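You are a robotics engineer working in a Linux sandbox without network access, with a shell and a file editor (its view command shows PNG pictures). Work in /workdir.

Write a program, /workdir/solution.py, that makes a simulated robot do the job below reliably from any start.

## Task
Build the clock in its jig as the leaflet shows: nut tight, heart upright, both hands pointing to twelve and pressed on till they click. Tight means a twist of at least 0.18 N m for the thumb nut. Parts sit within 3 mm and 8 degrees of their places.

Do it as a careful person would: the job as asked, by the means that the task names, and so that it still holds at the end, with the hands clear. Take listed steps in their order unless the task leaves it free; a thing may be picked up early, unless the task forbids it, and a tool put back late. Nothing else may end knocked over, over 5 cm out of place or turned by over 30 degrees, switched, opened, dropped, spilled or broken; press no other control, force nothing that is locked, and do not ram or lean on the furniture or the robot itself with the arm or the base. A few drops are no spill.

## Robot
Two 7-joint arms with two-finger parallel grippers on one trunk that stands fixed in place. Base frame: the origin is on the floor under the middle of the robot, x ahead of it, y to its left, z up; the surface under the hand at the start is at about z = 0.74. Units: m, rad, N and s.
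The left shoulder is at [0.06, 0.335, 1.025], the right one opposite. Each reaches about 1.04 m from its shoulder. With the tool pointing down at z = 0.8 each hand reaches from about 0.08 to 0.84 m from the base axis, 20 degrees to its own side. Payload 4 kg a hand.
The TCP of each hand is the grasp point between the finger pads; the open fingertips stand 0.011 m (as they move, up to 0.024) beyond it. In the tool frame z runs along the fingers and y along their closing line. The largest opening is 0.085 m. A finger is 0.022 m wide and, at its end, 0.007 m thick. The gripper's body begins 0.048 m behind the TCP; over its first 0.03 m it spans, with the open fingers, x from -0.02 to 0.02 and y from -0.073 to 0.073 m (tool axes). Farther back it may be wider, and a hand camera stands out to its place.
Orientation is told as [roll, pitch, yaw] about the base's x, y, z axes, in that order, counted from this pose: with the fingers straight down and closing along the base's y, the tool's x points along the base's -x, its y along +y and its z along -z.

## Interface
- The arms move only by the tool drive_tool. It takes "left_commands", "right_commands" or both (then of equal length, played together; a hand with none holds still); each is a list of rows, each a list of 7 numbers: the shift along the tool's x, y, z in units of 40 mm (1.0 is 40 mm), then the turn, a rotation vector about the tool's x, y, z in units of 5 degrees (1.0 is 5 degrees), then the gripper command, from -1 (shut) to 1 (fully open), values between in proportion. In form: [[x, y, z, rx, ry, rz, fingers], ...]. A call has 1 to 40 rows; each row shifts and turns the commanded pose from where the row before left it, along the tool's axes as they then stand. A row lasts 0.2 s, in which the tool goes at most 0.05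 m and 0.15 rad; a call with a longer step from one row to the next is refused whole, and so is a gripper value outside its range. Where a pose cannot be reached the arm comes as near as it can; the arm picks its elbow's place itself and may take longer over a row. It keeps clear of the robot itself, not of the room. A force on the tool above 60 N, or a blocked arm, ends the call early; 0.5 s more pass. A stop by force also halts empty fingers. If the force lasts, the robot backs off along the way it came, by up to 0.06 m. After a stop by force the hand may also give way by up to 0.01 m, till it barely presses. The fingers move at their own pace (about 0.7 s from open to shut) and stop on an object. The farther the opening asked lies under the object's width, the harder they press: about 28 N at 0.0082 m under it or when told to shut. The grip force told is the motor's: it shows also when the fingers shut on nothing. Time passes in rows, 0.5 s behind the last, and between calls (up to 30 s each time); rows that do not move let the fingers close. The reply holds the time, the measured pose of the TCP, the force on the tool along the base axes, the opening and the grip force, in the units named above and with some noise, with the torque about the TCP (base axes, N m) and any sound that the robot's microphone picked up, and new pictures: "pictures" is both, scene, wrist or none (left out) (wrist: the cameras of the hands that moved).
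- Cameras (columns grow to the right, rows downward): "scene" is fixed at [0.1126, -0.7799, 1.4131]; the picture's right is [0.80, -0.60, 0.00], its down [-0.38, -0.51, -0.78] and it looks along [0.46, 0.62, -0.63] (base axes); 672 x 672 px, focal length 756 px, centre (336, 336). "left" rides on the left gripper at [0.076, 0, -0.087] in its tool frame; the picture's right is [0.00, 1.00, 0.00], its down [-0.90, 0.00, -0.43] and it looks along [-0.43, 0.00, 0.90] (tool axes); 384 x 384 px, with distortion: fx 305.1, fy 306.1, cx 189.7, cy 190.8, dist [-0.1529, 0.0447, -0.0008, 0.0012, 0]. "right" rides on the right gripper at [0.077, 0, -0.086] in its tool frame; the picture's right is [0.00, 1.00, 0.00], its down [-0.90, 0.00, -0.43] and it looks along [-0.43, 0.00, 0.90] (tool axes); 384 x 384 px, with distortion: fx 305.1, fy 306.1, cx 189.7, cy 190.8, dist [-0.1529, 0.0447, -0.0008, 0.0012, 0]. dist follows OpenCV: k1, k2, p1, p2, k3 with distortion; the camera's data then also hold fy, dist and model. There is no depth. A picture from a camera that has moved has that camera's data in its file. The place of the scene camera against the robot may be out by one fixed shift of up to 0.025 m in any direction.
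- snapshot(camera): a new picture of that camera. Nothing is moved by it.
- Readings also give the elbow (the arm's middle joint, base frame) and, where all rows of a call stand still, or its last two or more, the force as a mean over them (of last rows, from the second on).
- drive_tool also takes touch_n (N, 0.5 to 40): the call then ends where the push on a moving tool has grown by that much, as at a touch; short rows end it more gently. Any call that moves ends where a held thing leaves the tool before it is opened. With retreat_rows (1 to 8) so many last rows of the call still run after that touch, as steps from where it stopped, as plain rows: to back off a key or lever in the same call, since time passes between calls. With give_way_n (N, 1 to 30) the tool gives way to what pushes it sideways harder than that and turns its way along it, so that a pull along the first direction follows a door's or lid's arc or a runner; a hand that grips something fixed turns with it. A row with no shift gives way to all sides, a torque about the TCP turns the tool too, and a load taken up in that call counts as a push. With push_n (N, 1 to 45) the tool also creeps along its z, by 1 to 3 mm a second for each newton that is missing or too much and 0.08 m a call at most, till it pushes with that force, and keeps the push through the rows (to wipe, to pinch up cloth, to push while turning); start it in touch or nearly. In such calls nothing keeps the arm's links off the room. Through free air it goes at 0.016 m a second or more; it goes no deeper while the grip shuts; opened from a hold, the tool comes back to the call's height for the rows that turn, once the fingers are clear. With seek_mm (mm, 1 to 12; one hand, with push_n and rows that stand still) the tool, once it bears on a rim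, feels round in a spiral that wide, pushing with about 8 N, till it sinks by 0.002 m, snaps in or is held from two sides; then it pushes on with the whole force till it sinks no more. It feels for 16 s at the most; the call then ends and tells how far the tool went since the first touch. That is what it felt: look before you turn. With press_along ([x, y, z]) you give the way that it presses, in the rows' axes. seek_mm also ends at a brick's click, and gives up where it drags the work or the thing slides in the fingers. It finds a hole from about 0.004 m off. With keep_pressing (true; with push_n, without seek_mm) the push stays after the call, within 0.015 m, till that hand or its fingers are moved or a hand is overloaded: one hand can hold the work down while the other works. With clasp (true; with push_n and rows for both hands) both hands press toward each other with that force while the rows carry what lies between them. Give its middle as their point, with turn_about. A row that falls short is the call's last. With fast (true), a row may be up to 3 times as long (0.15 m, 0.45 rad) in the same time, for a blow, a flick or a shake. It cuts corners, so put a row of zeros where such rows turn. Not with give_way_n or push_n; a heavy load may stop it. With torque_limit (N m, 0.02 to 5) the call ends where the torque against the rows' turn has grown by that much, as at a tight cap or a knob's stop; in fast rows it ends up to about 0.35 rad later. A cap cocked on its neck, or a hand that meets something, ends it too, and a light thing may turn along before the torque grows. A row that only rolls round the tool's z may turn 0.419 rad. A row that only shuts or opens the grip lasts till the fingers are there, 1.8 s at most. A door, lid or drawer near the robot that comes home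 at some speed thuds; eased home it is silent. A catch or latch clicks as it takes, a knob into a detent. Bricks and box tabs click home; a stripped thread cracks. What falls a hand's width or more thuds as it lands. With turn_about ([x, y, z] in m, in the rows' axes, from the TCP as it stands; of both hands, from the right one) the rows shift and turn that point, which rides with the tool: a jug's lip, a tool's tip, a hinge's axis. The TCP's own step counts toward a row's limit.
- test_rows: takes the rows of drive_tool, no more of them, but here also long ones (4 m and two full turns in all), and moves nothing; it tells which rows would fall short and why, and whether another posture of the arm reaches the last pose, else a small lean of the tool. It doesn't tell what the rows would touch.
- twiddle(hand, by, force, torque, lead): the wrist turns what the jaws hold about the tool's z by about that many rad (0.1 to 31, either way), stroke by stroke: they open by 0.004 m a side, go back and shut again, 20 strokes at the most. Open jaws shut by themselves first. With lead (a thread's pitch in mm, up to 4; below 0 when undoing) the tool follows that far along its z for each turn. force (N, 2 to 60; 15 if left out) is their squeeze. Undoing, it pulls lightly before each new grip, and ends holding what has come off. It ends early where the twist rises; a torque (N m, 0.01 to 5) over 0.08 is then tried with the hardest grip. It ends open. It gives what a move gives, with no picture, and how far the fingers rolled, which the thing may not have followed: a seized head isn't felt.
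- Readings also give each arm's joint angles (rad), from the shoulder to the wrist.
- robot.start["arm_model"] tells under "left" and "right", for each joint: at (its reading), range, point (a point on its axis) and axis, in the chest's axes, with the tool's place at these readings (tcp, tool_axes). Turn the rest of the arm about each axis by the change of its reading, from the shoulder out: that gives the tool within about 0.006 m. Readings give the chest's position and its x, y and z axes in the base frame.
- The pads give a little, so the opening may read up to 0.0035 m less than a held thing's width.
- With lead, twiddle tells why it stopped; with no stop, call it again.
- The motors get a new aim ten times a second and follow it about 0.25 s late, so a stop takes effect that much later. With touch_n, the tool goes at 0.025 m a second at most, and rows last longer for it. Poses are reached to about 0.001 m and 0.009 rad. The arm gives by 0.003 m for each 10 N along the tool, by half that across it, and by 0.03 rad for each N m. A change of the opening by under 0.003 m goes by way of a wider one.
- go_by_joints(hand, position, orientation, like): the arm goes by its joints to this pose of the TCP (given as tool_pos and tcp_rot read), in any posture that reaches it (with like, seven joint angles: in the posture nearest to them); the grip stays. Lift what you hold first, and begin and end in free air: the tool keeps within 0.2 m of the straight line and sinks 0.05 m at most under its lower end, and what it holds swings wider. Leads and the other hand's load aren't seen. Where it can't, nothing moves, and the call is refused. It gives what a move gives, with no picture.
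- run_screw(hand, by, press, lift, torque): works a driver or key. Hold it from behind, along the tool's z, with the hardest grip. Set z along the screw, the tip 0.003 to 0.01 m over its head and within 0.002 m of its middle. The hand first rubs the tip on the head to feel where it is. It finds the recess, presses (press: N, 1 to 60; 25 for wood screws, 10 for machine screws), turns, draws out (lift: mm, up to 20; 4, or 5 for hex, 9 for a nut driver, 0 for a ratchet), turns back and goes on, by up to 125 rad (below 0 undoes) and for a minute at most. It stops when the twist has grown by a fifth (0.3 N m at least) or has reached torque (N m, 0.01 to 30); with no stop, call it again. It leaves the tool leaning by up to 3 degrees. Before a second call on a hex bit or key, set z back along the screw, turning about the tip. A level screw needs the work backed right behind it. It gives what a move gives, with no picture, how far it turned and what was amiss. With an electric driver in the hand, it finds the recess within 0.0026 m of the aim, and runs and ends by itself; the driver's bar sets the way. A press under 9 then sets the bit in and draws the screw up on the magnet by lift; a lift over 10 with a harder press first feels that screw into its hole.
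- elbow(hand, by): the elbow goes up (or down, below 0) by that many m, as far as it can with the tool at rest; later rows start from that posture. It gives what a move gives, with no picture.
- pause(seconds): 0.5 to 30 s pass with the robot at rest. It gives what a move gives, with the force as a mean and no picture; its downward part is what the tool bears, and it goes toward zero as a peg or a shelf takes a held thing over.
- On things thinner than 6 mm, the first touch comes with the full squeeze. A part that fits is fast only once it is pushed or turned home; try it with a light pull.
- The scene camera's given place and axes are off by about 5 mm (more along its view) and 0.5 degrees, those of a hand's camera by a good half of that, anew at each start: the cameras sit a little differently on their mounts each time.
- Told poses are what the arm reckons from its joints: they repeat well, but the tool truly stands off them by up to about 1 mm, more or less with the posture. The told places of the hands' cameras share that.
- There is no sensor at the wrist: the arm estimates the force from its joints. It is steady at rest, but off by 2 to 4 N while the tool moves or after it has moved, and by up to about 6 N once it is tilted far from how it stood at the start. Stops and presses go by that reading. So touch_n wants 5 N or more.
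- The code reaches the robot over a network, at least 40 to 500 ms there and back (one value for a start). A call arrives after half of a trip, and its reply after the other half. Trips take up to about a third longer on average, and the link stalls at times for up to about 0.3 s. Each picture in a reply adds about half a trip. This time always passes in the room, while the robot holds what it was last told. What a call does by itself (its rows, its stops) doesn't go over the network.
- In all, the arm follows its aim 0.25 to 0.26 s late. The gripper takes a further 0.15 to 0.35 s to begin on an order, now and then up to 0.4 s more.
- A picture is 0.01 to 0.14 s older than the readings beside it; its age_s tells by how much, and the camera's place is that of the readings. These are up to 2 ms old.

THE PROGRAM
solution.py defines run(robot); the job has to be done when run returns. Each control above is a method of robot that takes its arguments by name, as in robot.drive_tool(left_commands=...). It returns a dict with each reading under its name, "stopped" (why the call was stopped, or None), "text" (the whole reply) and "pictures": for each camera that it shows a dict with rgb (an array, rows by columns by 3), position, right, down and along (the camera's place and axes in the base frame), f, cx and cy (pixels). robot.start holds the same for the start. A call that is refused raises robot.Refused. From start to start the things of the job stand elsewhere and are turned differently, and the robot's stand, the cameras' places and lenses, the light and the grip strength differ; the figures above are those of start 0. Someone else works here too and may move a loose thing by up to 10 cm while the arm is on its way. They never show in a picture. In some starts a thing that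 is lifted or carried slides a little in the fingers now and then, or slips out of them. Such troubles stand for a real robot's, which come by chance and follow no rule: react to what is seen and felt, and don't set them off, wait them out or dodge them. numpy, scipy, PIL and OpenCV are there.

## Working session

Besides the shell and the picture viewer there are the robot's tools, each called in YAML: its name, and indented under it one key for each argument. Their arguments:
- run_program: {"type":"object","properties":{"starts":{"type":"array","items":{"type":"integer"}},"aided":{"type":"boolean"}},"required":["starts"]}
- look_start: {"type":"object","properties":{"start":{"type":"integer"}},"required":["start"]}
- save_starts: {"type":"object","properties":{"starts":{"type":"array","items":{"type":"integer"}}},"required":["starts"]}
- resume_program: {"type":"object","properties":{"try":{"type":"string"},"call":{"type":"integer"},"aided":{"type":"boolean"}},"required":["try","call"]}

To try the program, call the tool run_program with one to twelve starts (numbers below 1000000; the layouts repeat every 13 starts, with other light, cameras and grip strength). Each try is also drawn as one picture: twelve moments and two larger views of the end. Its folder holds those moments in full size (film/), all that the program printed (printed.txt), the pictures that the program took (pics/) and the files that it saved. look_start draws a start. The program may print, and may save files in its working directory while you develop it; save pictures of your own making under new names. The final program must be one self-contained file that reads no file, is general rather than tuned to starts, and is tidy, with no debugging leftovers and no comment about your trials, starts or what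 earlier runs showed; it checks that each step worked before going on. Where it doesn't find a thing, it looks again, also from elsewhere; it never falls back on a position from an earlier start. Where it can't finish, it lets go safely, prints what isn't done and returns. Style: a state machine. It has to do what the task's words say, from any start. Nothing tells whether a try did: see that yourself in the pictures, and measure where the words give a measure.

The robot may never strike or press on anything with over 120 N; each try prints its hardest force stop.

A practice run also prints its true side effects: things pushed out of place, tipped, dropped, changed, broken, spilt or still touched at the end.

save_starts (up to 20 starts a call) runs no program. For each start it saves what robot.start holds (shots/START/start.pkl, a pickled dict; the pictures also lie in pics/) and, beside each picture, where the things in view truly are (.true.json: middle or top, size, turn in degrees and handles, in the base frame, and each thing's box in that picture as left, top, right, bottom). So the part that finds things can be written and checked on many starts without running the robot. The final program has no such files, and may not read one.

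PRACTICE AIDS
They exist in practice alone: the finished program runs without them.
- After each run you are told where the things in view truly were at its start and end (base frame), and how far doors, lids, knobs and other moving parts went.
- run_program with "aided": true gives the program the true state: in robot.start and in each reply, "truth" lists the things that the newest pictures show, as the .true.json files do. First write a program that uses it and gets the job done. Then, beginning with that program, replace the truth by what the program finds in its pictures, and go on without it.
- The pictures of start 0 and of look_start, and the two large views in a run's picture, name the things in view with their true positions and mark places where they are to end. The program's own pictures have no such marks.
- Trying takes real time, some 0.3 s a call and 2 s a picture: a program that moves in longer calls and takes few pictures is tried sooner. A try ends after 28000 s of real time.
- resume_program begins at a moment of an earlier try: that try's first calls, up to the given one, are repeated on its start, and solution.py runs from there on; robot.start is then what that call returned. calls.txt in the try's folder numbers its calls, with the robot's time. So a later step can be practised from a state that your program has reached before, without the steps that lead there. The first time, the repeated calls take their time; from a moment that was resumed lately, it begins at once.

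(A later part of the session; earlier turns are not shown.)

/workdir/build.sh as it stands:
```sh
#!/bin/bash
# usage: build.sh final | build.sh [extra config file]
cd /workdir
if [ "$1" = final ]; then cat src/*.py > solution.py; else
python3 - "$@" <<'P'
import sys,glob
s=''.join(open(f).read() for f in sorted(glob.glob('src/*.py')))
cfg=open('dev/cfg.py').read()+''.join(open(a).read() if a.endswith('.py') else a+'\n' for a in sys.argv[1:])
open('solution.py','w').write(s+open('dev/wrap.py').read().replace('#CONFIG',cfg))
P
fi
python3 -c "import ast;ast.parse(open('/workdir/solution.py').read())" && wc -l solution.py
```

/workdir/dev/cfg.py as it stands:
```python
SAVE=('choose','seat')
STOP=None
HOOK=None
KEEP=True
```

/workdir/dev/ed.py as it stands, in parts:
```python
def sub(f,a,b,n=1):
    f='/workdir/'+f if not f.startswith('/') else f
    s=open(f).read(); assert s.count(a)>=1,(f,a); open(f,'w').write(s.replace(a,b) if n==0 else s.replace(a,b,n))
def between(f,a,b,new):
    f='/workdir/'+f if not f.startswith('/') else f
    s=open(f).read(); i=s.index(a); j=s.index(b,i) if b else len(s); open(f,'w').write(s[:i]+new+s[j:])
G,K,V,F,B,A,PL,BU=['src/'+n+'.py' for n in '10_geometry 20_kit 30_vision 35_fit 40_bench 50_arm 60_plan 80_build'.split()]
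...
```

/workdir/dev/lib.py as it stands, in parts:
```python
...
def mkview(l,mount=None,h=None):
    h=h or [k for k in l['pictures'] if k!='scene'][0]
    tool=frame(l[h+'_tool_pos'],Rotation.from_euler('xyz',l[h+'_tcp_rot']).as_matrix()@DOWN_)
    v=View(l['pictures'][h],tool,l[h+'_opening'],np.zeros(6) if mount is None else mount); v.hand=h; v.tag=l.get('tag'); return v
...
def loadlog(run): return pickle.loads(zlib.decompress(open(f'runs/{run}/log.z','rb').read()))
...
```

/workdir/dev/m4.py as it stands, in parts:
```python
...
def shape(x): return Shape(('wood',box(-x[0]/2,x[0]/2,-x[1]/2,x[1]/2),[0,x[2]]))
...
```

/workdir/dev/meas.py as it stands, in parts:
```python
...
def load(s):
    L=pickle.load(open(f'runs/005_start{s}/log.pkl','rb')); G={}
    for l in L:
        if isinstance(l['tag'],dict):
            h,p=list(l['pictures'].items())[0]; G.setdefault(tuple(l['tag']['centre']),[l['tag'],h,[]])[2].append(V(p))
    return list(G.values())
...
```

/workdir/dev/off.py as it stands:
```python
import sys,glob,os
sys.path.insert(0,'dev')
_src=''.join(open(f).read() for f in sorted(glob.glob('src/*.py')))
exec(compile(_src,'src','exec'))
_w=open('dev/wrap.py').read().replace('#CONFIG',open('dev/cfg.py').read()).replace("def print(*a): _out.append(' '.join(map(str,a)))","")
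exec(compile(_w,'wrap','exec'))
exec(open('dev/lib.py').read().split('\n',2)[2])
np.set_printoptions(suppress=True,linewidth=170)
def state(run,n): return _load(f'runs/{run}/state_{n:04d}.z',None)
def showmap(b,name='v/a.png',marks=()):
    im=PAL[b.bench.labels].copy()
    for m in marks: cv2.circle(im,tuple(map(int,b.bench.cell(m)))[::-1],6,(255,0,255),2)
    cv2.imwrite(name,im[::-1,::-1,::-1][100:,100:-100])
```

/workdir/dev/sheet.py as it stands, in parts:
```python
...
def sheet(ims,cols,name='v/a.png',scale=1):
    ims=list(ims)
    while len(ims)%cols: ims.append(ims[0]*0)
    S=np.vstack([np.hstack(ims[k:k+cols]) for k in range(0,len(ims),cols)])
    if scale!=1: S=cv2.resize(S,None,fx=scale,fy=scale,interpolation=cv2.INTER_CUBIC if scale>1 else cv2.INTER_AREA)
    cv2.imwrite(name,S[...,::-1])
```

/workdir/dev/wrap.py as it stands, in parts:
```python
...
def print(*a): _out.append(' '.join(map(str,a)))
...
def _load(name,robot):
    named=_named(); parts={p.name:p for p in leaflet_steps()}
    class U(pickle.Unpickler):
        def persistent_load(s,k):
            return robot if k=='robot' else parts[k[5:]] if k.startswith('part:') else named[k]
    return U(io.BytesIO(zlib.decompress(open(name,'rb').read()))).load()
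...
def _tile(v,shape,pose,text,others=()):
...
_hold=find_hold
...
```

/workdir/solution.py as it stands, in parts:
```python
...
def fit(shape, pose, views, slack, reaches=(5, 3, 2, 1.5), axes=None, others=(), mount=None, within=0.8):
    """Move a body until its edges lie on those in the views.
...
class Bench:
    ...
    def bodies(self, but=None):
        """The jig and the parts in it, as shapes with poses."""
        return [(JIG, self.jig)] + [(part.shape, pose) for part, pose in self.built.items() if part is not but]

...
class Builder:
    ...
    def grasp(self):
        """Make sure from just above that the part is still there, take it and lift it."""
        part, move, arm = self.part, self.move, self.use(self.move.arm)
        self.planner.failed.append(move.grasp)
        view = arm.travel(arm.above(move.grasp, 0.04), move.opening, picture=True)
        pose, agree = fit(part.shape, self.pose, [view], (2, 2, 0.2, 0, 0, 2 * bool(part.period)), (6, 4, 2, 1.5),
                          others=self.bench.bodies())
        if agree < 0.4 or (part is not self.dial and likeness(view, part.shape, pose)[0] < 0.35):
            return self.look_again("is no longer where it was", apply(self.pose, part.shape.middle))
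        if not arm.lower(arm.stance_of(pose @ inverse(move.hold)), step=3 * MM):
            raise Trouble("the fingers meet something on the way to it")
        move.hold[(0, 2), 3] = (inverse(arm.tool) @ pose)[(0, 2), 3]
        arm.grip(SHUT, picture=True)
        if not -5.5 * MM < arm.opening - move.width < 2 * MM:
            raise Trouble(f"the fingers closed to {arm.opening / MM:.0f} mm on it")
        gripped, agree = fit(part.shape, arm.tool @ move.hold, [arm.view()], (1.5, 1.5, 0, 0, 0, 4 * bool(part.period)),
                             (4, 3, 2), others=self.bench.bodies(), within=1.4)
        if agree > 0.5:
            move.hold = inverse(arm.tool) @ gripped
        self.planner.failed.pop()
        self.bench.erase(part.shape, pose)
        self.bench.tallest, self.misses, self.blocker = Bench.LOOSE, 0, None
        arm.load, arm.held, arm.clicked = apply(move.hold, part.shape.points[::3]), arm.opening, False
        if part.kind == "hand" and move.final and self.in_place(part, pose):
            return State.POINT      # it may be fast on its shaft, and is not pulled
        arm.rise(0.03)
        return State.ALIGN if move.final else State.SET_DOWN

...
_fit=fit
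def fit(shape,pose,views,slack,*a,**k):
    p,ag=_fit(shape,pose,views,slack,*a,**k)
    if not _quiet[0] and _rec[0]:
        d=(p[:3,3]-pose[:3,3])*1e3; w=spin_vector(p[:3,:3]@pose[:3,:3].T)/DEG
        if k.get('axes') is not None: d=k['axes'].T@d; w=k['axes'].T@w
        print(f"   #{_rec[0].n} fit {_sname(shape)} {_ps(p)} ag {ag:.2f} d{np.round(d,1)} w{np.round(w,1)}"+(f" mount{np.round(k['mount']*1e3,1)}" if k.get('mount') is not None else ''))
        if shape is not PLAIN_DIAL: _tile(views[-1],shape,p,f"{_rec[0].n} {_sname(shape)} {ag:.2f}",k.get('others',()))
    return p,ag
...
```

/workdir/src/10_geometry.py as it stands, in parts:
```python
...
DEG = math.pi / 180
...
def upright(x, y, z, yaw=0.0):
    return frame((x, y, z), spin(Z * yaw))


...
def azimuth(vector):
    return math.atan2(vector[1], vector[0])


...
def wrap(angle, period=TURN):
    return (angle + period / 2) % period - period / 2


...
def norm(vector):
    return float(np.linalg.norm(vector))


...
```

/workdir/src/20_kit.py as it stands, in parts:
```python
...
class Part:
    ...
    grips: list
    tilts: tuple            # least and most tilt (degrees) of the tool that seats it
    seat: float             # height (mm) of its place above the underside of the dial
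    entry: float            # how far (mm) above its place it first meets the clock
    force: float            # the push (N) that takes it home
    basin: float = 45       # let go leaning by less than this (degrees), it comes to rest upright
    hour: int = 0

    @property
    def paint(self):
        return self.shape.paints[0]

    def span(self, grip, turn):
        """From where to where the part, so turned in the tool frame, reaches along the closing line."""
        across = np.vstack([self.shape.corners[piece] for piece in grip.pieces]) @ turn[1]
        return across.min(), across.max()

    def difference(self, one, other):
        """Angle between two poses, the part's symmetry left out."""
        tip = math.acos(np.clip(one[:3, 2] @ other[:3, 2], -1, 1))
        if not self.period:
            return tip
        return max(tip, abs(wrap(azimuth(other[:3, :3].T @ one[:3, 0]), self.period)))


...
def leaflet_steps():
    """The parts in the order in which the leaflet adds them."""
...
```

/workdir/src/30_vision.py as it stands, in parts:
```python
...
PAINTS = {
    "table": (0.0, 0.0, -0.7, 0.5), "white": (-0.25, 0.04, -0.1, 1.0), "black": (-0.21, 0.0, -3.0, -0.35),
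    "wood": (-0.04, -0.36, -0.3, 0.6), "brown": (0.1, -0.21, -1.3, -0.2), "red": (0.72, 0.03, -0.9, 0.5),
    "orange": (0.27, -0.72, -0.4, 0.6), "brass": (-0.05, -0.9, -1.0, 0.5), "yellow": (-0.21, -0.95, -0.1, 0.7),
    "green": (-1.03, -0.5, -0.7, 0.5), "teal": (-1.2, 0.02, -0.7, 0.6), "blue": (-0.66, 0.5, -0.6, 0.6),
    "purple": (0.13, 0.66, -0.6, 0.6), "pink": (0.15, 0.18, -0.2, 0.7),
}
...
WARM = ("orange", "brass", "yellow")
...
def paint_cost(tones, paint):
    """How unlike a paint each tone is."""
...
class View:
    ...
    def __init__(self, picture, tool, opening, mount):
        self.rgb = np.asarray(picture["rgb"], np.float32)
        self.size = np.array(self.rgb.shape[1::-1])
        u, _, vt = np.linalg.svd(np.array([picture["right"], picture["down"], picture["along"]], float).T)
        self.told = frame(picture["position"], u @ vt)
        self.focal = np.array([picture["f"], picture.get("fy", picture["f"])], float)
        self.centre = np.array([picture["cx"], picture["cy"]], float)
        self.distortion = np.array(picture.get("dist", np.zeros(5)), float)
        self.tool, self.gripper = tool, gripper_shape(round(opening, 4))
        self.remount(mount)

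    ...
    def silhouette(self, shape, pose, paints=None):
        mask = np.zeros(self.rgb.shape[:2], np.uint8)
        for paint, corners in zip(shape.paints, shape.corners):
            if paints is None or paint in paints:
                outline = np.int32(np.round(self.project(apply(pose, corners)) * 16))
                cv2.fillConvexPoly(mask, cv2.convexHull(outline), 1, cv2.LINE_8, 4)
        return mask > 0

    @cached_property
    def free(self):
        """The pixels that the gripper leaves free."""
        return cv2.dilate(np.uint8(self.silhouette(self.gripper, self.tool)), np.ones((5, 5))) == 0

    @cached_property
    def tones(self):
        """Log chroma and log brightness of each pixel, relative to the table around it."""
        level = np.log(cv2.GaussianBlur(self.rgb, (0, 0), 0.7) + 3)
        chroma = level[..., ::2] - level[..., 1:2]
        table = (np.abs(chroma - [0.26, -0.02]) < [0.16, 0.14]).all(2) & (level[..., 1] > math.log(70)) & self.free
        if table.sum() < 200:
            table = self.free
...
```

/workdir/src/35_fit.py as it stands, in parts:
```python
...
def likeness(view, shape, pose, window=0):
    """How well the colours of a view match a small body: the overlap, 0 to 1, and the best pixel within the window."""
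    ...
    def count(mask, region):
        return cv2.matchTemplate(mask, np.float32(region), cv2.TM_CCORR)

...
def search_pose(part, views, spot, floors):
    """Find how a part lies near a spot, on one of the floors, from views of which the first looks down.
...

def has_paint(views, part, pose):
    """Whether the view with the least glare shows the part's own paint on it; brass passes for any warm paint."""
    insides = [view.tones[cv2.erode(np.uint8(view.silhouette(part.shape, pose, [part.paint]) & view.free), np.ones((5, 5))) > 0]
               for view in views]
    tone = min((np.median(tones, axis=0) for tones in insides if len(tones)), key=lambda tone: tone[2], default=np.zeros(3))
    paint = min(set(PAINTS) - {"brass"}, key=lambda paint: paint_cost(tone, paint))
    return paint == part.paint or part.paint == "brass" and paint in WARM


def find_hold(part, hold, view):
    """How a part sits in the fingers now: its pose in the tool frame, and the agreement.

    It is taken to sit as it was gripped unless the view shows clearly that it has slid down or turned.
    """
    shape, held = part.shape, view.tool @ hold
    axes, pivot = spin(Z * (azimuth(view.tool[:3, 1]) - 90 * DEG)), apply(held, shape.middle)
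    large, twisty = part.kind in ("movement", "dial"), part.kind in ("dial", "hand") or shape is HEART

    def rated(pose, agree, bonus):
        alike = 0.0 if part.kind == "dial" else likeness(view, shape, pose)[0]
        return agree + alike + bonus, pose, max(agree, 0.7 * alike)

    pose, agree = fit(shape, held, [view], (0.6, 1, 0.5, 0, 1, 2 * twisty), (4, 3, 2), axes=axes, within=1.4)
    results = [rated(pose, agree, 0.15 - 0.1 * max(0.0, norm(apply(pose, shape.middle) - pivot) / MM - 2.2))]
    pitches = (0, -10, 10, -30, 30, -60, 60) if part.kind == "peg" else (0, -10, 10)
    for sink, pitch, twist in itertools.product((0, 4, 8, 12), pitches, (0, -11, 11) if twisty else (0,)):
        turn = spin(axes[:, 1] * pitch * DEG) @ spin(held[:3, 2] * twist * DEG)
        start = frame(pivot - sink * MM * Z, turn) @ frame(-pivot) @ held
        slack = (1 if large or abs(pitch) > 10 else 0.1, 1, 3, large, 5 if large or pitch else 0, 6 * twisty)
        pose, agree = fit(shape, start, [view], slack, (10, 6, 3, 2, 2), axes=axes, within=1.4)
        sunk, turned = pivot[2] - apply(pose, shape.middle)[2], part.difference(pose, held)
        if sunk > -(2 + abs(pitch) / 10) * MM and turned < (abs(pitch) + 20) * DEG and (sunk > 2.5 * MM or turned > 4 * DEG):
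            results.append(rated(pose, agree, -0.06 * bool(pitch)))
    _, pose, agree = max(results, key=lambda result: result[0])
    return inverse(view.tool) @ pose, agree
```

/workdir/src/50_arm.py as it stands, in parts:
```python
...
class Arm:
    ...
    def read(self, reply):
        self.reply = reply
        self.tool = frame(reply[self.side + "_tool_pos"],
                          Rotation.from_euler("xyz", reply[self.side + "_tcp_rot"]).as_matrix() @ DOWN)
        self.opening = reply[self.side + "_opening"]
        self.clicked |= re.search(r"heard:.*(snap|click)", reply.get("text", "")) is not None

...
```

```bash
cd /workdir && cat > /tmp/a.py <<'E'
exec(open('dev/off.py').read())
D=pickle.load(open('dev/paints2.pkl','rb'))
for d in D:
    if d['run']=='016_start2' and not d['ok']: d['paint']='orange' if d['xy'][0]<0.65 else 'pink'
    elif not d['ok'] and d['paint']=='yellow': d['paint']='orange'
def tone(d,q):
    t=np.vstack([v['tones'] for v in d['views']]); px=np.vstack([v['px'] for v in d['views']])
    k=px.max(1)<248; n=k.sum(); t=t[k] if n>30 else t
    s=np.hypot(t[:,0],t[:,1])
    return np.median(t[s>=np.percentile(s,q)],0),n
for q in (0,50):
  print(q)
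  for p in PAINTS:
    T=[tone(d,q) for d in D if d['paint']==p]
    if T:
        t=np.array([x[0] for x in T]); print(f"{p:7s}",PAINTS[p],len(t),np.round(t.min(0),2),np.round(np.median(t,0),2),np.round(t.max(0),2),min(x[1] for x in T))
for d in D:
    if d['paint']=='pink': print(d['run'][1:],tone(d,0)[0].round(2),tone(d,0)[1],end='; ')
E
python3 /tmp/a.py
```

```text
0
black   (-0.21, 0.0, -3.0, -0.35) 100 [-0.26 -0.   -0.79] [-0.23  0.   -0.61] [-0.16  0.02 -0.43] 1378
brown   (0.1, -0.21, -1.3, -0.2) 23 [ 0.08 -0.24 -0.39] [ 0.1  -0.2  -0.31] [ 0.12 -0.18 -0.24] 1300
red     (0.72, 0.03, -0.9, 0.5) 64 [ 0.51  0.03 -0.1 ] [0.83 0.05 0.17] [0.99 0.07 0.39] 260
orange  (0.27, -0.72, -0.4, 0.6) 31 [ 0.2  -1.    0.01] [ 0.32 -0.83  0.29] [ 0.48 -0.56  0.35] 159
brass   (-0.05, -0.9, -1.0, 0.5) 32 [-0.05 -1.   -0.15] [-0.02 -0.96  0.16] [-0.   -0.62  0.28] 1359
yellow  (-0.21, -0.95, -0.1, 0.7) 21 [-0.22 -1.64  0.08] [-0.08 -1.4   0.37] [-0.01 -0.79  0.57] 157
green   (-1.03, -0.5, -0.7, 0.5) 24 [-1.11 -0.53  0.17] [-1.04 -0.5   0.2 ] [-0.92 -0.45  0.3 ] 1130
teal    (-1.2, 0.02, -0.7, 0.6) 26 [-1.28  0.01  0.27] [-1.23  0.02  0.31] [-1.09  0.03  0.43] 1324
blue    (-0.66, 0.5, -0.6, 0.6) 63 [-0.79  0.47  0.33] [-0.69  0.53  0.35] [-0.58  0.58  0.43] 743
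purple  (0.13, 0.66, -0.6, 0.6) 24 [0.12 0.65 0.27] [0.13 0.69 0.33] [0.16 0.73 0.48] 1086
pink    (0.15, 0.18, -0.2, 0.7) 33 [0.06 0.15 0.03] [0.19 0.18 0.31] [0.34 0.21 0.47] 117
50
black   (-0.21, 0.0, -3.0, -0.35) 100 [-0.28 -0.01 -0.82] [-0.25  0.   -0.62] [-0.21  0.02 -0.44] 1378
brown   (0.1, -0.21, -1.3, -0.2) 23 [ 0.1  -0.26 -0.45] [ 0.13 -0.23 -0.4 ] [ 0.15 -0.21 -0.27] 1300
red     (0.72, 0.03, -0.9, 0.5) 64 [ 0.53  0.03 -0.23] [0.93 0.06 0.17] [1.02 0.08 0.4 ] 260
orange  (0.27, -0.72, -0.4, 0.6) 31 [ 0.28 -1.07 -0.03] [ 0.37 -0.91  0.18] [ 0.49 -0.69  0.34] 159
brass   (-0.05, -0.9, -1.0, 0.5) 32 [-0.03 -1.02 -0.14] [-0.02 -1.    0.13] [ 0.   -0.86  0.29] 1359
yellow  (-0.21, -0.95, -0.1, 0.7) 21 [-0.13 -1.75  0.06] [-0.05 -1.52  0.27] [ 0.01 -0.99  0.55] 157
green   (-1.03, -0.5, -0.7, 0.5) 24 [-1.17 -0.54  0.08] [-1.1  -0.52  0.2 ] [-0.98 -0.49  0.32] 1130
teal    (-1.2, 0.02, -0.7, 0.6) 26 [-1.34  0.02  0.25] [-1.31  0.02  0.29] [-1.19  0.03  0.42] 1324
blue    (-0.66, 0.5, -0.6, 0.6) 63 [-0.85  0.48  0.32] [-0.73  0.55  0.35] [-0.62  0.59  0.43] 743
purple  (0.13, 0.66, -0.6, 0.6) 24 [0.13 0.69 0.23] [0.16 0.72 0.31] [0.18 0.76 0.49] 1086
pink    (0.15, 0.18, -0.2, 0.7) 33 [ 0.15  0.16 -0.01] [0.23 0.19 0.24] [0.36 0.21 0.41] 117
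13_start1 [0.06 0.15 0.32] 1666; 13_start3 [0.27 0.19 0.18] 345; 13_start4 [0.19 0.19 0.47] 1400; 13_start5 [0.19 0.18 0.36] 860; 13_start5 [0.18 0.18 0.3 ] 1427; 13_start5 [0.19 0.18 0.32] 1401; 13_start8 [0.21 0.18 0.38] 757; 15_start0 [0.19 0.17 0.4 ] 888; 15_start10 [0.19 0.18 0.34] 1025; 15_start11 [0.28 0.21 0.17] 282; 15_start12 [0.22 0.18 0.19] 590; 15_start5 [0.18 0.18 0.37] 1237; 15_start5 [0.18 0.18 0.3 ] 1435; 15_start5 [0.19 0.18 0.32] 1427; 15_start6 [0.19 0.19 0.42] 1284; 15_start7 [0.17 0.17 0.31] 1513; 15_start9 [0.13 0.17 0.38] 1279; 15_start9 [0.17 0.17 0.25] 699; 16_start10 [0.28 0.19 0.14] 385; 16_start18 [0.2  0.18 0.36] 1132; 16_start18 [0.19 0.18 0.28] 899; 16_start18 [0.21 0.18 0.28] 708; 16_start19 [0.22 0.18 0.33] 576; 16_start2 [0.34 0.17 0.03] 117; 16_start2 [0.34 0.17 0.03] 128; 16_start2 [0.34 0.16 0.03] 155; 16_start2 [0.31 0.16 0.07] 303; 16_start3 [0.27 0.19 0.18] 392; 16_start7 [0.17 0.17 0.31] 1503; 16_start8 [0.2  0.18 0.39] 916; 16_start9 [0.14 0.17 0.39] 807; 16_start9 [0.11 0.17 0.31] 1461; 16_start9 [0.13 0.17 0.3 ] 1191; 
```

```bash
cd /workdir && python3 - <<'E'
exec(open('/workdir/dev/ed.py').read())
between(F,'def has_paint','def find_hold','''def has_paint(views, part, pose):
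    """Whether the views show the part's own paint on it, where there is least glare; brass passes for any warm paint."""
    tones, dazzled = [], []
    for view in views:
        inside = cv2.erode(np.uint8(view.silhouette(part.shape, pose, [part.paint]) & view.free), np.ones((5, 5))) > 0
        tones += list(view.tones[inside])
        dazzled += list(view.smooth[inside].max(1) > 247)
    tones = [tone for tone, lost in zip(tones, dazzled) if not lost] if dazzled.count(False) > 30 else tones
    vivid = sorted(tones, key=lambda tone: norm(tone[:2]))[len(tones) // 2:]
    tone = np.median(vivid, axis=0) if vivid else np.zeros(3)
    paint = min(set(PAINTS) - {"brass"}, key=lambda paint: paint_cost(tone, paint))
    return paint == part.paint or part.paint == "brass" and paint in WARM


''')
sub(V,'"pink": (0.15, 0.18, -0.2, 0.7)','"pink": (0.19, 0.18, -0.2, 0.7)')
sub(V,'''        self.size = np.array(self.rgb.shape[1::-1])
''','''        self.size = np.array(self.rgb.shape[1::-1])
''')
sub(V,'''    @cached_property
    def tones(self):
        """Log chroma and log brightness of each pixel, relative to the table around it."""
        level = np.log(cv2.GaussianBlur(self.rgb, (0, 0), 0.7) + 3)
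''','''    @property
    def smooth(self):
        return cv2.GaussianBlur(self.rgb, (0, 0), 0.7)

    @cached_property
    def tones(self):
        """Log chroma and log brightness of each pixel, relative to the table around it."""
        level = np.log(self.smooth + 3)
''')
E
sed -n '/^def has_paint/,/^def find_hold/p' src/35_fit.py; cat dev/ed.py
cat > /tmp/a.py <<'E'
exec(open('dev/off.py').read())
L={l['n']:l for l in loadlog('016_start2')}
parts={p.name:p for p in leaflet_steps()}
b=state('016_start2',201); MT={a.side:a.mount for a in b.arms}
def V(n): return mkview(L[n],MT[list(L[n]['pictures'])[0]])
for n in (204,219,234,247,261,206,221,249,263):
    vs=[V(k) for k in [k for k in (n-2,n-1,n) if k in L][-2:]]
    spot=np.array([0.618,0.124] if n in (204,219,234,247,261) else [0.702,0.135])
    out=[]
    for name in ('yellow peg at 2','orange peg at 1','pink peg at 10','brown peg at 11','heart peg at 12','thumb nut'):
        p,s,a=search_pose(parts[name],vs,spot,[0.74]); out.append(f"{name[:5]} {s:.2f} {a:.2f} {int(has_paint(vs,parts[name],p))}")
    print(n,' | '.join(out))
E
python3 /tmp/a.py
```

```text
def has_paint(views, part, pose):
    """Whether the views show the part's own paint on it, where there is least glare; brass passes for any warm paint."""
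    tones, dazzled = [], []
    for view in views:
        inside = cv2.erode(np.uint8(view.silhouette(part.shape, pose, [part.paint]) & view.free), np.ones((5, 5))) > 0
        tones += list(view.tones[inside])
        dazzled += list(view.smooth[inside].max(1) > 247)
    tones = [tone for tone, lost in zip(tones, dazzled) if not lost] if dazzled.count(False) > 30 else tones
    vivid = sorted(tones, key=lambda tone: norm(tone[:2]))[len(tones) // 2:]
    tone = np.median(vivid, axis=0) if vivid else np.zeros(3)
    paint = min(set(PAINTS) - {"brass"}, key=lambda paint: paint_cost(tone, paint))
    return paint == part.paint or part.paint == "brass" and paint in WARM


def find_hold(part, hold, view):
def sub(f,a,b,n=1):
    f='/workdir/'+f if not f.startswith('/') else f
    s=open(f).read(); assert s.count(a)>=1,(f,a); open(f,'w').write(s.replace(a,b) if n==0 else s.replace(a,b,n))
def between(f,a,b,new):
    f='/workdir/'+f if not f.startswith('/') else f
    s=open(f).read(); i=s.index(a); j=s.index(b,i) if b else len(s); open(f,'w').write(s[:i]+new+s[j:])
G,K,V,F,B,A,PL,BU=['src/'+n+'.py' for n in '10_geometry 20_kit 30_vision 35_fit 40_bench 50_arm 60_plan 80_build'.split()]
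W='dev/wrap.py'
204 yello 0.94 0.89 0 | orang 0.94 0.89 1 | pink  0.68 0.89 0 | brown 0.65 0.91 0 | heart 0.59 0.36 0 | thumb 0.62 0.30 1
219 yello 0.94 0.88 0 | orang 0.94 0.88 1 | pink  0.62 0.88 0 | brown 0.60 0.89 0 | heart 0.56 0.34 0 | thumb 0.64 0.37 1
234 yello 0.95 0.92 0 | orang 0.95 0.92 1 | pink  0.62 0.93 0 | brown 0.60 0.93 0 | heart 0.64 0.36 0 | thumb 0.76 0.26 1
247 yello 0.94 0.94 0 | orang 0.94 0.94 1 | pink  0.70 0.94 0 | brown 0.68 0.95 0 | heart 0.62 0.36 0 | thumb 0.72 0.32 1
261 yello 0.96 0.87 0 | orang 0.96 0.87 1 | pink  0.65 0.85 0 | brown 0.59 0.87 0 | heart 0.57 0.38 0 | thumb 0.73 0.33 1
206 yello 0.64 0.61 0 | orang 0.64 0.61 0 | pink  0.89 0.61 1 | brown 0.64 0.61 0 | heart 0.60 0.35 0 | thumb 0.52 0.28 0
221 yello 0.63 0.81 0 | orang 0.63 0.81 0 | pink  0.91 0.81 1 | brown 0.63 0.81 0 | heart 0.56 0.38 0 | thumb 0.52 0.26 0
249 yello 0.65 0.77 0 | orang 0.65 0.77 0 | pink  0.90 0.77 1 | brown 0.65 0.77 0 | heart 0.60 0.27 0 | thumb 0.50 0.35 0
263 yello 0.58 0.76 0 | orang 0.58 0.76 0 | pink  0.87 0.76 1 | brown 0.58 0.76 0 | heart 0.52 0.38 0 | thumb 0.49 0.32 0
```

```bash
cd /workdir && for r in 10 3 19 18; do echo "=== $r"; grep -n -B7 -A4 -E "^(GRASP|SET_DOWN|ALIGN|SEAT|POINT|CHECK|LOCATE|PLAN|the )" runs/016_start$r/debug.txt | cut -c1-190; done
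```

```text
=== 10
140-#132 t604.5 plan square peg at 9 (912)
141-   cost 2.63 right grasp[668.9,12.2,768.2,-259,-25] put[369.5,173.5,767.4,-60,65] w18.2 op27.2 final False 0.1s
142-#132 t604.5 grasp square peg at 9 (912)
143-   #133 fit SQUARE (662.8,40.4,749.2 yaw-167.6 lean90.0) ag 0.69 d[-0.7  1.3  0.1] w[0.  0.  1.2]
144-   #135 fit SQUARE (663.0,42.5,749.4 yaw-172.5 lean90.1) ag 0.83 d[-0.3  2.   0. ] w[ 0.   0.  -0.9]
145-   opening 17.9 tool-put 
146-#136 t616.4 set_down square peg at 9 (926)
147:SET_DOWN square peg at 9: it slipped out of the fingers
148-#138 t626.7 recover square peg at 9 (945)
149-#141 t633.9 locate square peg at 9 (954)
150-   #143 search square peg at 9 (356.5,197.8,749.1 yaw-151.1 lean90.0) iou 0.88 ag 0.74 paint True 0.6s
151-#143 t638.4 plan square peg at 9 (961)
--
271-   #240 fit DIAL (614.8,-178.8,766.2 yaw0.3 lean0.0) ag 0.87 d[-0.3 -0.2 -0.2] w[0.  0.  0.1]
272-   #240 fit orange (684.5,-218.3,767.8 yaw0.3 lean0.0) ag 0.92 d[0.2 0.2 0.1] w[0. 0. 0.]
273-#240 t931.9 locate brown peg at 11 (1451)
274-   #242 search brown peg at 11 (753.7,247.8,740.0 yaw-0.2 lean0.0) iou 0.93 ag 0.90 paint True 0.2s
275-#242 t938.6 plan brown peg at 11 (1460)
276-   cost 0.97 left grasp[751.3,247.8,776.6,180,22] put[682.2,-136.8,804.3,136,22] w19.8 op28.8 final True 0.4s
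277-#242 t938.6 grasp brown peg at 11 (1460)
278:GRASP brown peg at 11: the right arm stopped on its way: None
279-#243 t944.7 recover brown peg at 11 (1466)
280-   #247 t952.2 go_by_joints {'hand': 'right', 'position': [0.5239785566187528, -0.21114277835079004, 1.08], 'like': [0.2617993877991494, 0.1, 0.0, 1.9, 0.0, 0.3, 0.0], 'orientation': [0.
281-#249 t958.5 locate brown peg at 11 (1481)
282-   #252 search brown peg at 11 (753.8,247.6,740.0 yaw1.7 lean0.0) iou 0.93 ag 0.87 paint True 0.3s
--
387-#339 t1248.8 survey minute hand (1993)
388-#350 t1281.8 locate minute hand (2034)
389-   #352 search minute hand (364.2,25.7,750.6 yaw-13.0 lean90.0) iou 0.82 ag 0.69 paint True 0.8s
390-#352 t1287.1 plan minute hand (2041)
391-   cost 4.16 right grasp[391.7,12.0,759.7,-103,22] put[382.2,51.2,757.8,-60,-38] w75.6 op84.6 final False 0.3s
392-#352 t1287.1 grasp minute hand (2041)
393-   #353 fit MINUTE_HAND (364.2,25.6,750.6 yaw-13.0 lean90.0) ag 0.56 d[-0.  -0.1 -0. ] w[0.  0.  0.1]
394:GRASP minute hand: the fingers closed to 56 mm on it
395-#355 t1296.4 recover minute hand (2051)
396-#358 t1301.8 locate minute hand (2058)
397-   #360 search minute hand (367.0,-0.5,740.0 yaw21.6 lean0.0) iou 0.91 ag 0.96 paint True 0.8s
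398-#360 t1305.7 plan minute hand (2064)
=== 3
116-   #114 fit SQUARE (614.6,-360.0,766.4 yaw1.1 lean0.0) ag 0.98 d[ 0.3  0.3 -0.3] w[0.  0.  0.1]
117-#114 t540.6 locate square peg at 6 (790)
118-   #116 search square peg at 6 (786.9,119.2,740.0 yaw37.7 lean0.0) iou 0.86 ag 0.93 paint True 0.5s
119-#116 t547.5 plan square peg at 6 (798)
120-   cost 1.02 left grasp[785.6,120.9,776.6,128,22] put[532.9,-279.5,803.3,91,22] w17.7 op26.7 final True 0.1s
121-#116 t547.5 grasp square peg at 6 (798)
122-   #118 fit SQUARE (789.4,119.5,740.0 yaw37.6 lean0.0) ag 0.87 d[ 2.5  0.3 -0. ] w[-0.   0.  -0.1]
123:GRASP square peg at 6: the fingers closed to 0 mm on it
124-#120 t562.2 recover square peg at 6 (813)
125-#123 t567.5 locate square peg at 6 (818)
126-   #126 search square peg at 6 (782.4,192.2,749.0 yaw-136.0 lean90.0) iou 0.88 ag 0.81 paint True 0.6s
127-#126 t580.0 plan square peg at 6 (831)
--
137-#138 t619.3 plan square peg at 6 (876)
138-   cost 2.27 left grasp[468.0,31.5,765.4,212,55] put[480.0,23.9,767.7,90,-35] w18.6 op27.6 final False 0.1s
139-#138 t619.3 grasp square peg at 6 (876)
140-   #141 fit SQUARE (493.3,47.2,749.3 yaw-59.5 lean90.0) ag 0.85 d[ 1.9  1.1 -0. ] w[ 0.  -0.  -1.4]
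141-   #143 fit SQUARE (493.4,47.0,749.3 yaw-59.1 lean90.0) ag 0.86 d[-0.1  0.1  0. ] w[0.  0.  0.1]
142-   opening 18.0 tool-put 
143-#144 t637.2 set_down square peg at 6 (897)
144:SET_DOWN square peg at 6: the left arm stopped on its way: None
145-#145 t638.2 recover square peg at 6 (900)
146-#146 t639.3 set_down square peg at 6 (902)
147-   #150 t649.3 go_by_joints {'hand': 'left', 'position': [0.5234443966187527, 0.21126685835079, 1.08], 'like': [-0.2617993877991494, 0.1, 0.0, 1.9, 0.0, 0.3, 0.0], 'orientation': [0.0, 0
148-   #151 hold d[ 0.1 -0.8  0. ] w[ 0.   0.3 -0. ] lean 1 ag 0.99 0.4s truth-fit [-1.2  1.2 -0.6] tilt 1 yaw -3
=== 19
44-   #50 fit MOVEMENT (615.1,-280.6,750.8 yaw0.6 lean0.0) ag 0.83 d[ 0.2 -0.   1.2] w[0. 0. 0.]
45-#50 t167.6 locate dial (217)
46-   #52 search dial (492.4,-523.8,739.7 yaw29.8 lean0.0) ag 1.00 0.1s
47-#52 t173.6 plan dial (224)
48-   cost 0.12 right grasp[492.4,-523.8,773.9,-210,0] put[615.1,-280.6,800.1,-239,0] w41.9 op50.9 final True 0.1s
49-#52 t173.6 grasp dial (224)
50-   #53 fit DIAL (492.9,-524.1,739.7 yaw29.8 lean0.0) ag 0.98 d[ 0.5 -0.3  0. ] w[0. 0. 0.]
51:GRASP dial: the fingers closed to 0 mm on it
52-#55 t181.7 recover dial (235)
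53-#58 t187.8 locate dial (241)
54-   #60 search dial (503.2,-600.4,739.8 yaw29.2 lean0.0) ag 1.00 0.1s
55-#60 t192.6 plan dial (248)
--
68-#73 t234.5 locate thumb nut (305)
69-   #75 search thumb nut (883.0,-13.8,740.0 yaw9.0 lean0.0) iou 0.83 ag 0.91 paint True 0.2s
70-#75 t240.5 plan thumb nut (312)
71-   cost 2.76 left grasp[878.7,-11.3,767.7,150,32] put[611.8,-277.5,818.8,141,32] w25.7 op34.7 final True 0.1s
72-#75 t240.5 grasp thumb nut (312)
73-   #77 fit NUT (881.6,-14.3,740.0 yaw8.5 lean0.0) ag 0.99 d[-1.4 -0.5 -0. ] w[-0.  -0.  -0.5]
74-   #79 fit NUT (881.4,-14.2,740.0 yaw8.8 lean0.0) ag 0.91 d[-0.5  0.2  0. ] w[0.  0.  0.4]
75:GRASP thumb nut: it slipped out of the fingers
76-#80 t258.1 recover thumb nut (330)
77-#83 t263.0 locate thumb nut (336)
78-   #86 search thumb nut (883.7,-13.4,740.0 yaw16.3 lean0.0) iou 0.84 ag 0.93 paint True 0.3s
79-#86 t275.6 plan thumb nut (348)
=== 18
30-#38 t123.5 plan pink peg at 10 (166)
31-#38 t123.5 locate movement (168)
32-   #41 search movement (582.8,7.1,740.0 yaw79.6 lean0.0) iou 0.88 ag 0.88 paint True 2.7s
33-#41 t135.3 plan movement (184)
34-   cost 0.05 right grasp[582.8,7.1,761.8,-100,0] put[613.8,-129.6,771.3,-180,0] w56.0 op65.0 final True 0.1s
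35-#41 t135.3 grasp movement (184)
36-   #42 fit MOVEMENT (583.5,8.5,739.9 yaw79.6 lean0.0) ag 0.17 d[ 0.7  1.5 -0.1] w[0.  0.  0.1]
37:the movement is no longer where it was
38-   opening 65.4 tool-put 
39-#42 t140.4 locate movement (190)
40-   #44 search movement (588.4,36.4,740.0 yaw79.6 lean0.0) iou 0.89 ag 0.82 paint True 2.6s
41-#44 t145.4 plan movement (199)
--
324-   cost 0.87 right grasp[420.8,32.4,765.8,6,0] put[613.2,-129.8,820.3,-192,0] w15.9 op24.9 final True 0.2s
325-#261 t971.7 grasp hour hand (1478)
326-   #262 fit HOUR_HAND (420.7,33.1,739.9 yaw-162.2 lean0.0) ag 0.95 d[-0.2  0.7 -0.1] w[ 0.  0. -0.]
327-   #264 fit HOUR_HAND (419.6,33.7,741.7 yaw-157.8 lean0.1) ag 0.51 d[-1.1  0.6  0. ] w[-0.  -0.   4.3]
328-   opening 14.4 tool-put 
329-#265 t984.3 align hour hand (1494)
330-   #266 hold d[-0.  -1.2 -0.8] w[  1.7 -16.3  -9.3] lean 16 ag 0.87 0.7s truth-fit [-0.   0.5 -2.8] tilt 2 yaw -2
331:ALIGN hour hand: it has slid too far in the fingers to be pressed on
332-#266 t991.9 recover hour hand (1512)
333-#267 t993.8 set_down hour hand (1515)
334-   #268 hold d[-0.3  0.1 -0.2] w[-0.1  0.3  0.3] lean 0 ag 0.93 0.5s truth-fit [ 0.3  0.2 -2.8] tilt 14 yaw -2
335-#271 t1005.1 locate hour hand (1538)
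```

```bash
cd /workdir && cat dev/th.py; sed -n 372,400p runs/016_start10/debug.txt | cut -c1-170; cat > /tmp/a.py <<'E'
exec(open('dev/off.py').read())
L={l['n']:l for l in loadlog('016_start18')}
b=state('016_start18',260) if os.path.exists('runs/016_start18/state_0260.z') else _load(sorted(glob.glob('runs/016_start18/state_*.z'))[-1],None)
MT={a.side:a.mount for a in b.arms}
def V(n): return mkview(L[n],MT[list(L[n]['pictures'])[0]])
part=[p for p in b.steps if p.name=='hour hand'][0]
name,hold,_=L[266]['hold']
v=V(266); v0=V(264)
_tile(v0,part.shape,v0.tool@hold,'264 ref'); _tile(v,part.shape,v.tool@hold,'266 prior')
h,ag=_hold(part,hold,v); _tile(v,part.shape,v.tool@h,'266 fit')
_tile(V(262),part.shape,upright(.4207,.0331,.7399,-162.2*DEG),'262')
sheet([cv2.resize(t,None,fx=1.5,fy=1.5) for t in _tiles],4)
E
python3 /tmp/a.py
```

```text
exec(open('dev/off.py').read())
parts={p.name:p for p in leaflet_steps()}
tot=Counter()
for run in sys.argv[1:]:
  seen=Counter()
  for l in loadlog(run):
    if 'hold' not in l or 'truth' not in l: continue
    name,hold,pose=l['hold']; part=parts[name]; seen[name]+=1
    v=mkview(l); v.pose=pose; v.eye=pose[:3,3]
    T=l['truth']; T=T['things'] if isinstance(T,dict) else T
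    pts=part.shape.points; mid=(pts.min(0)+pts.max(0))/2
    c0=apply(v.tool@hold,mid); tr=[t for t in T if norm(t['centre']-c0)<0.02]
    if not tr or seen[name]>2: continue
    t0=time.time(); h,ag=_hold(part,hold,v); p=v.tool@h; c=apply(p,mid); ax=spin(Z*(azimuth(v.tool[:3,1])-90*DEG)); t=tr[0]
    err=(t['centre']-c)@ax*1e3; le=lean(p)/DEG; ye=wrap((t['yaw']+90)*DEG-azimuth(p[:3,0]),part.period or 1e-3)/DEG*(part.kind!='nut')*(le<20)
    sl=(t['centre']-c0)@ax*1e3
    bad=abs(err[0])>1.8 or abs(err[2])>1.9 or abs(le-t['tilt'])>4 or abs(ye)>2.5
    real=norm(sl)>2.6 or abs(t['tilt']-lean(v.tool@hold)/DEG)>4
    tot['n']+=1; tot['bad']+=bad; tot['real']+=real
    if bad or real: print('BAD ' if bad else 'ok  ',run[4:],l['n'],name[:9],'true slide',np.round(sl,1),'tilt',t['tilt'],'was',round(lean(v.tool@hold)/DEG),'| err',np.round(err,1),'lean',round(le),'yawerr',round(ye),'ag',round(ag,2),round(time.time()-t0,1))
print(tot)
#327 t1216.5 align hour hand (1907)
   #328 hold d[ 0.1  0.5 -0.4] w[-0.  -1.8 -4.2] lean 2 ag 0.86 0.7s truth-fit [-0.8 -1.8  2. ] tilt 4 yaw 1
   #328 fit DIAL (614.6,-180.3,766.4 yaw0.7 lean0.0) ag 0.96 d[-1.2 -2.4  1.7] w[0. 0. 0.]
#329 t1222.1 point hour hand (1920)
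   #330 t1227.5 drive_tool {'touch_n': 6} [ 614.8 -179.5  831.8] F [-2.2, 0.7, 0.4] op 0.0144 stopped in row 24 (right): TOUCH
   #331 t1229.3 drive_tool {'touch_n': 6} [ 614.8 -179.5  831.8] F [-2.7, 0.8, 1.0] op 0.0144 stopped in row 6 (right): TOUCH
   #334 hold d[ 0.4 -0.1  0. ] w[ 0.  -1.1 -0.3] lean 1 ag 0.87 0.6s truth-fit [-0.5 -2.   1.6] tilt 2 yaw 1
#334 t1236.7 seat hour hand (1964)
   #335 t1240.1 drive_tool {'touch_n': 6} [ 614.1 -179.1  821.7] F [-1.4, 0.8, -0.6] op 0.0144 heard: snap | stopped in row 7 (right): TOUCH
   #336 t1241.5 drive_tool {'push_n': 8} [ 614.2 -179.1  821.6] F [-4.9, 0.1, 8.9] op 0.0144 
   opening 14.4 tool-put [0.  0.2 0.8]
#336 t1241.5 check hour hand (1980)
   #338 fit DIAL (614.7,-179.7,766.5 yaw0.6 lean0.0) ag 0.92 d[0.  0.6 0. ] w[ 0.   0.  -0.1]
   #338 fit HOUR_HAND (614.5,-180.3,796.9 yaw1.2 lean0.0) ag 0.93 d[-0.2 -0.6  1.1] w[0.  0.  0.6]
#338 t1245.4 locate minute hand (1989)
#339 t1248.8 survey minute hand (1993)
#350 t1281.8 locate minute hand (2034)
   #352 search minute hand (364.2,25.7,750.6 yaw-13.0 lean90.0) iou 0.82 ag 0.69 paint True 0.8s
#352 t1287.1 plan minute hand (2041)
   cost 4.16 right grasp[391.7,12.0,759.7,-103,22] put[382.2,51.2,757.8,-60,-38] w75.6 op84.6 final False 0.3s
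#352 t1287.1 grasp minute hand (2041)
   #353 fit MINUTE_HAND (364.2,25.6,750.6 yaw-13.0 lean90.0) ag 0.56 d[-0.  -0.1 -0. ] w[0.  0.  0.1]
GRASP minute hand: the fingers closed to 56 mm on it
#355 t1296.4 recover minute hand (2051)
#358 t1301.8 locate minute hand (2058)
   #360 search minute hand (367.0,-0.5,740.0 yaw21.6 lean0.0) iou 0.91 ag 0.96 paint True 0.8s
#360 t1305.7 plan minute hand (2064)
   cost 0.05 right grasp[367.0,-0.5,765.8,-146,0] put[614.7,-179.7,832.2,-167,-0] w15.9 op24.9 final True 0.1s
#360 t1305.7 grasp minute hand (2064)
```

View /workdir/v/a.png

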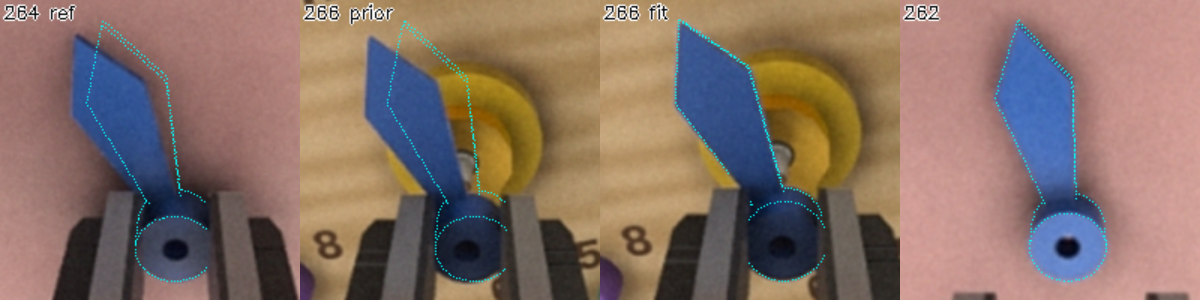

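```bash
cd /workdir && cat >> /tmp/a.py <<'E'
_tiles.clear()
for vv,nm in ((v0,'ref'),(v,'266')):
  held=vv.tool@hold
  for tw in (-22,-11,0,11,22):
    start=held@upright(0,0,0,tw*DEG)
    p,ag=_fit(part.shape,start,[vv],(1.5,1.5,0,0,0,6),(6,4,3,2),within=1.4)
    print(nm,tw,round(ag,2),round(likeness(vv,part.shape,p)[0],2),np.round((p[:3,3]-held[:3,3])*1e3,1),round(wrap(azimuth(p[:3,0])-azimuth(held[:3,0]))/DEG,1))
    if tw in(11,0): _tile(vv,part.shape,p,f'{nm} {tw}')
print(likeness(v,part.shape,v.tool@h)[0],ag)
sheet([cv2.resize(t,None,fx=1.5,fy=1.5) for t in _tiles],4)
E
python3 /tmp/a.py
```

```text
ref -22 0.35 0.28 [-0.   0.3  0. ] -23.0
ref -11 0.37 0.41 [0.  0.2 0. ] -12.1
ref 0 0.89 0.95 [0.  0.1 0. ] 6.9
ref 11 0.94 0.95 [0.1 0.4 0. ] 7.4
ref 22 0.32 0.49 [-0.   0.2  0. ] 22.5
266 -22 0.5 0.26 [-0.1  1.5  0. ] -24.6
266 -11 0.43 0.38 [-0.1  1.7  0. ] -13.5
266 0 0.44 0.52 [-0.1  1.8  0. ] -4.8
266 11 0.85 0.88 [-0.   1.9  0. ] 5.8
266 22 0.37 0.53 [-0.1  1.8  0. ] 17.7
0.9153359442858283 0.3721548020839691
```

View /workdir/v/a.png

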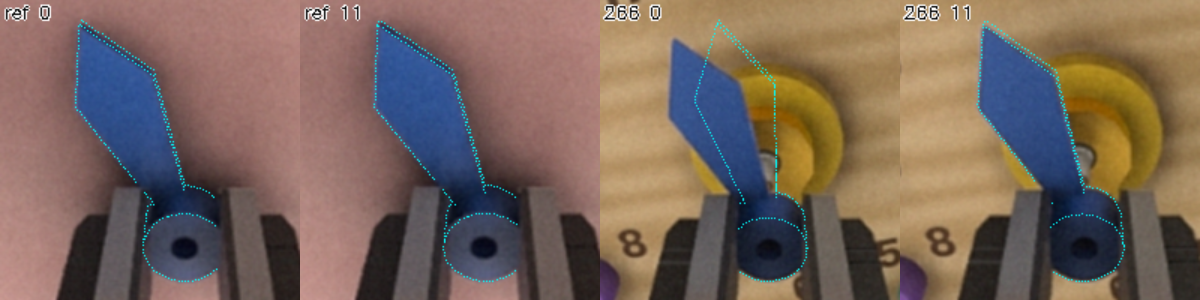

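```bash
cd /workdir && python3 - <<'E'
exec(open('/workdir/dev/ed.py').read())
sub(BU,'''        gripped, agree = fit(part.shape, arm.tool @ move.hold, [arm.view()], (1.5, 1.5, 0, 0, 0, 4 * bool(part.period)),
                             (4, 3, 2), others=self.bench.bodies(), within=1.4)
        if agree > 0.5:
''','''        gripped, agree = find_gripped(part, arm.tool @ move.hold, arm.view(), self.bench.bodies())
        if agree > 0.5:
''')
sub(F,'''def find_hold(''','''def find_gripped(part, pose, view, others):
    """Where the closing fingers have shoved a part that lay so, and the agreement; a hand may swing on its hub."""
    slack = (1.5, 1.5, 0, 0, 0, 4 * bool(part.period))
    return max((fit(part.shape, pose @ upright(0, 0, 0, swing * DEG), [view], slack, (4, 3, 2), others=others, within=1.4)
                for swing in ((0, -7, 7, -14, 14) if part.kind == "hand" else (0,))), key=lambda result: result[1])


def find_hold(''')
E
python3 -m pyflakes --version; ./build.sh final; python3 -m pyflakes solution.py; awk 'length>130' solution.py | wc -l; awk 'length>120' solution.py | wc -l; ./build.sh
```

```text
1850 solution.py
3
34
1999 solution.py
python3.13: No module named pyflakes
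python3.13: No module named pyflakes
```

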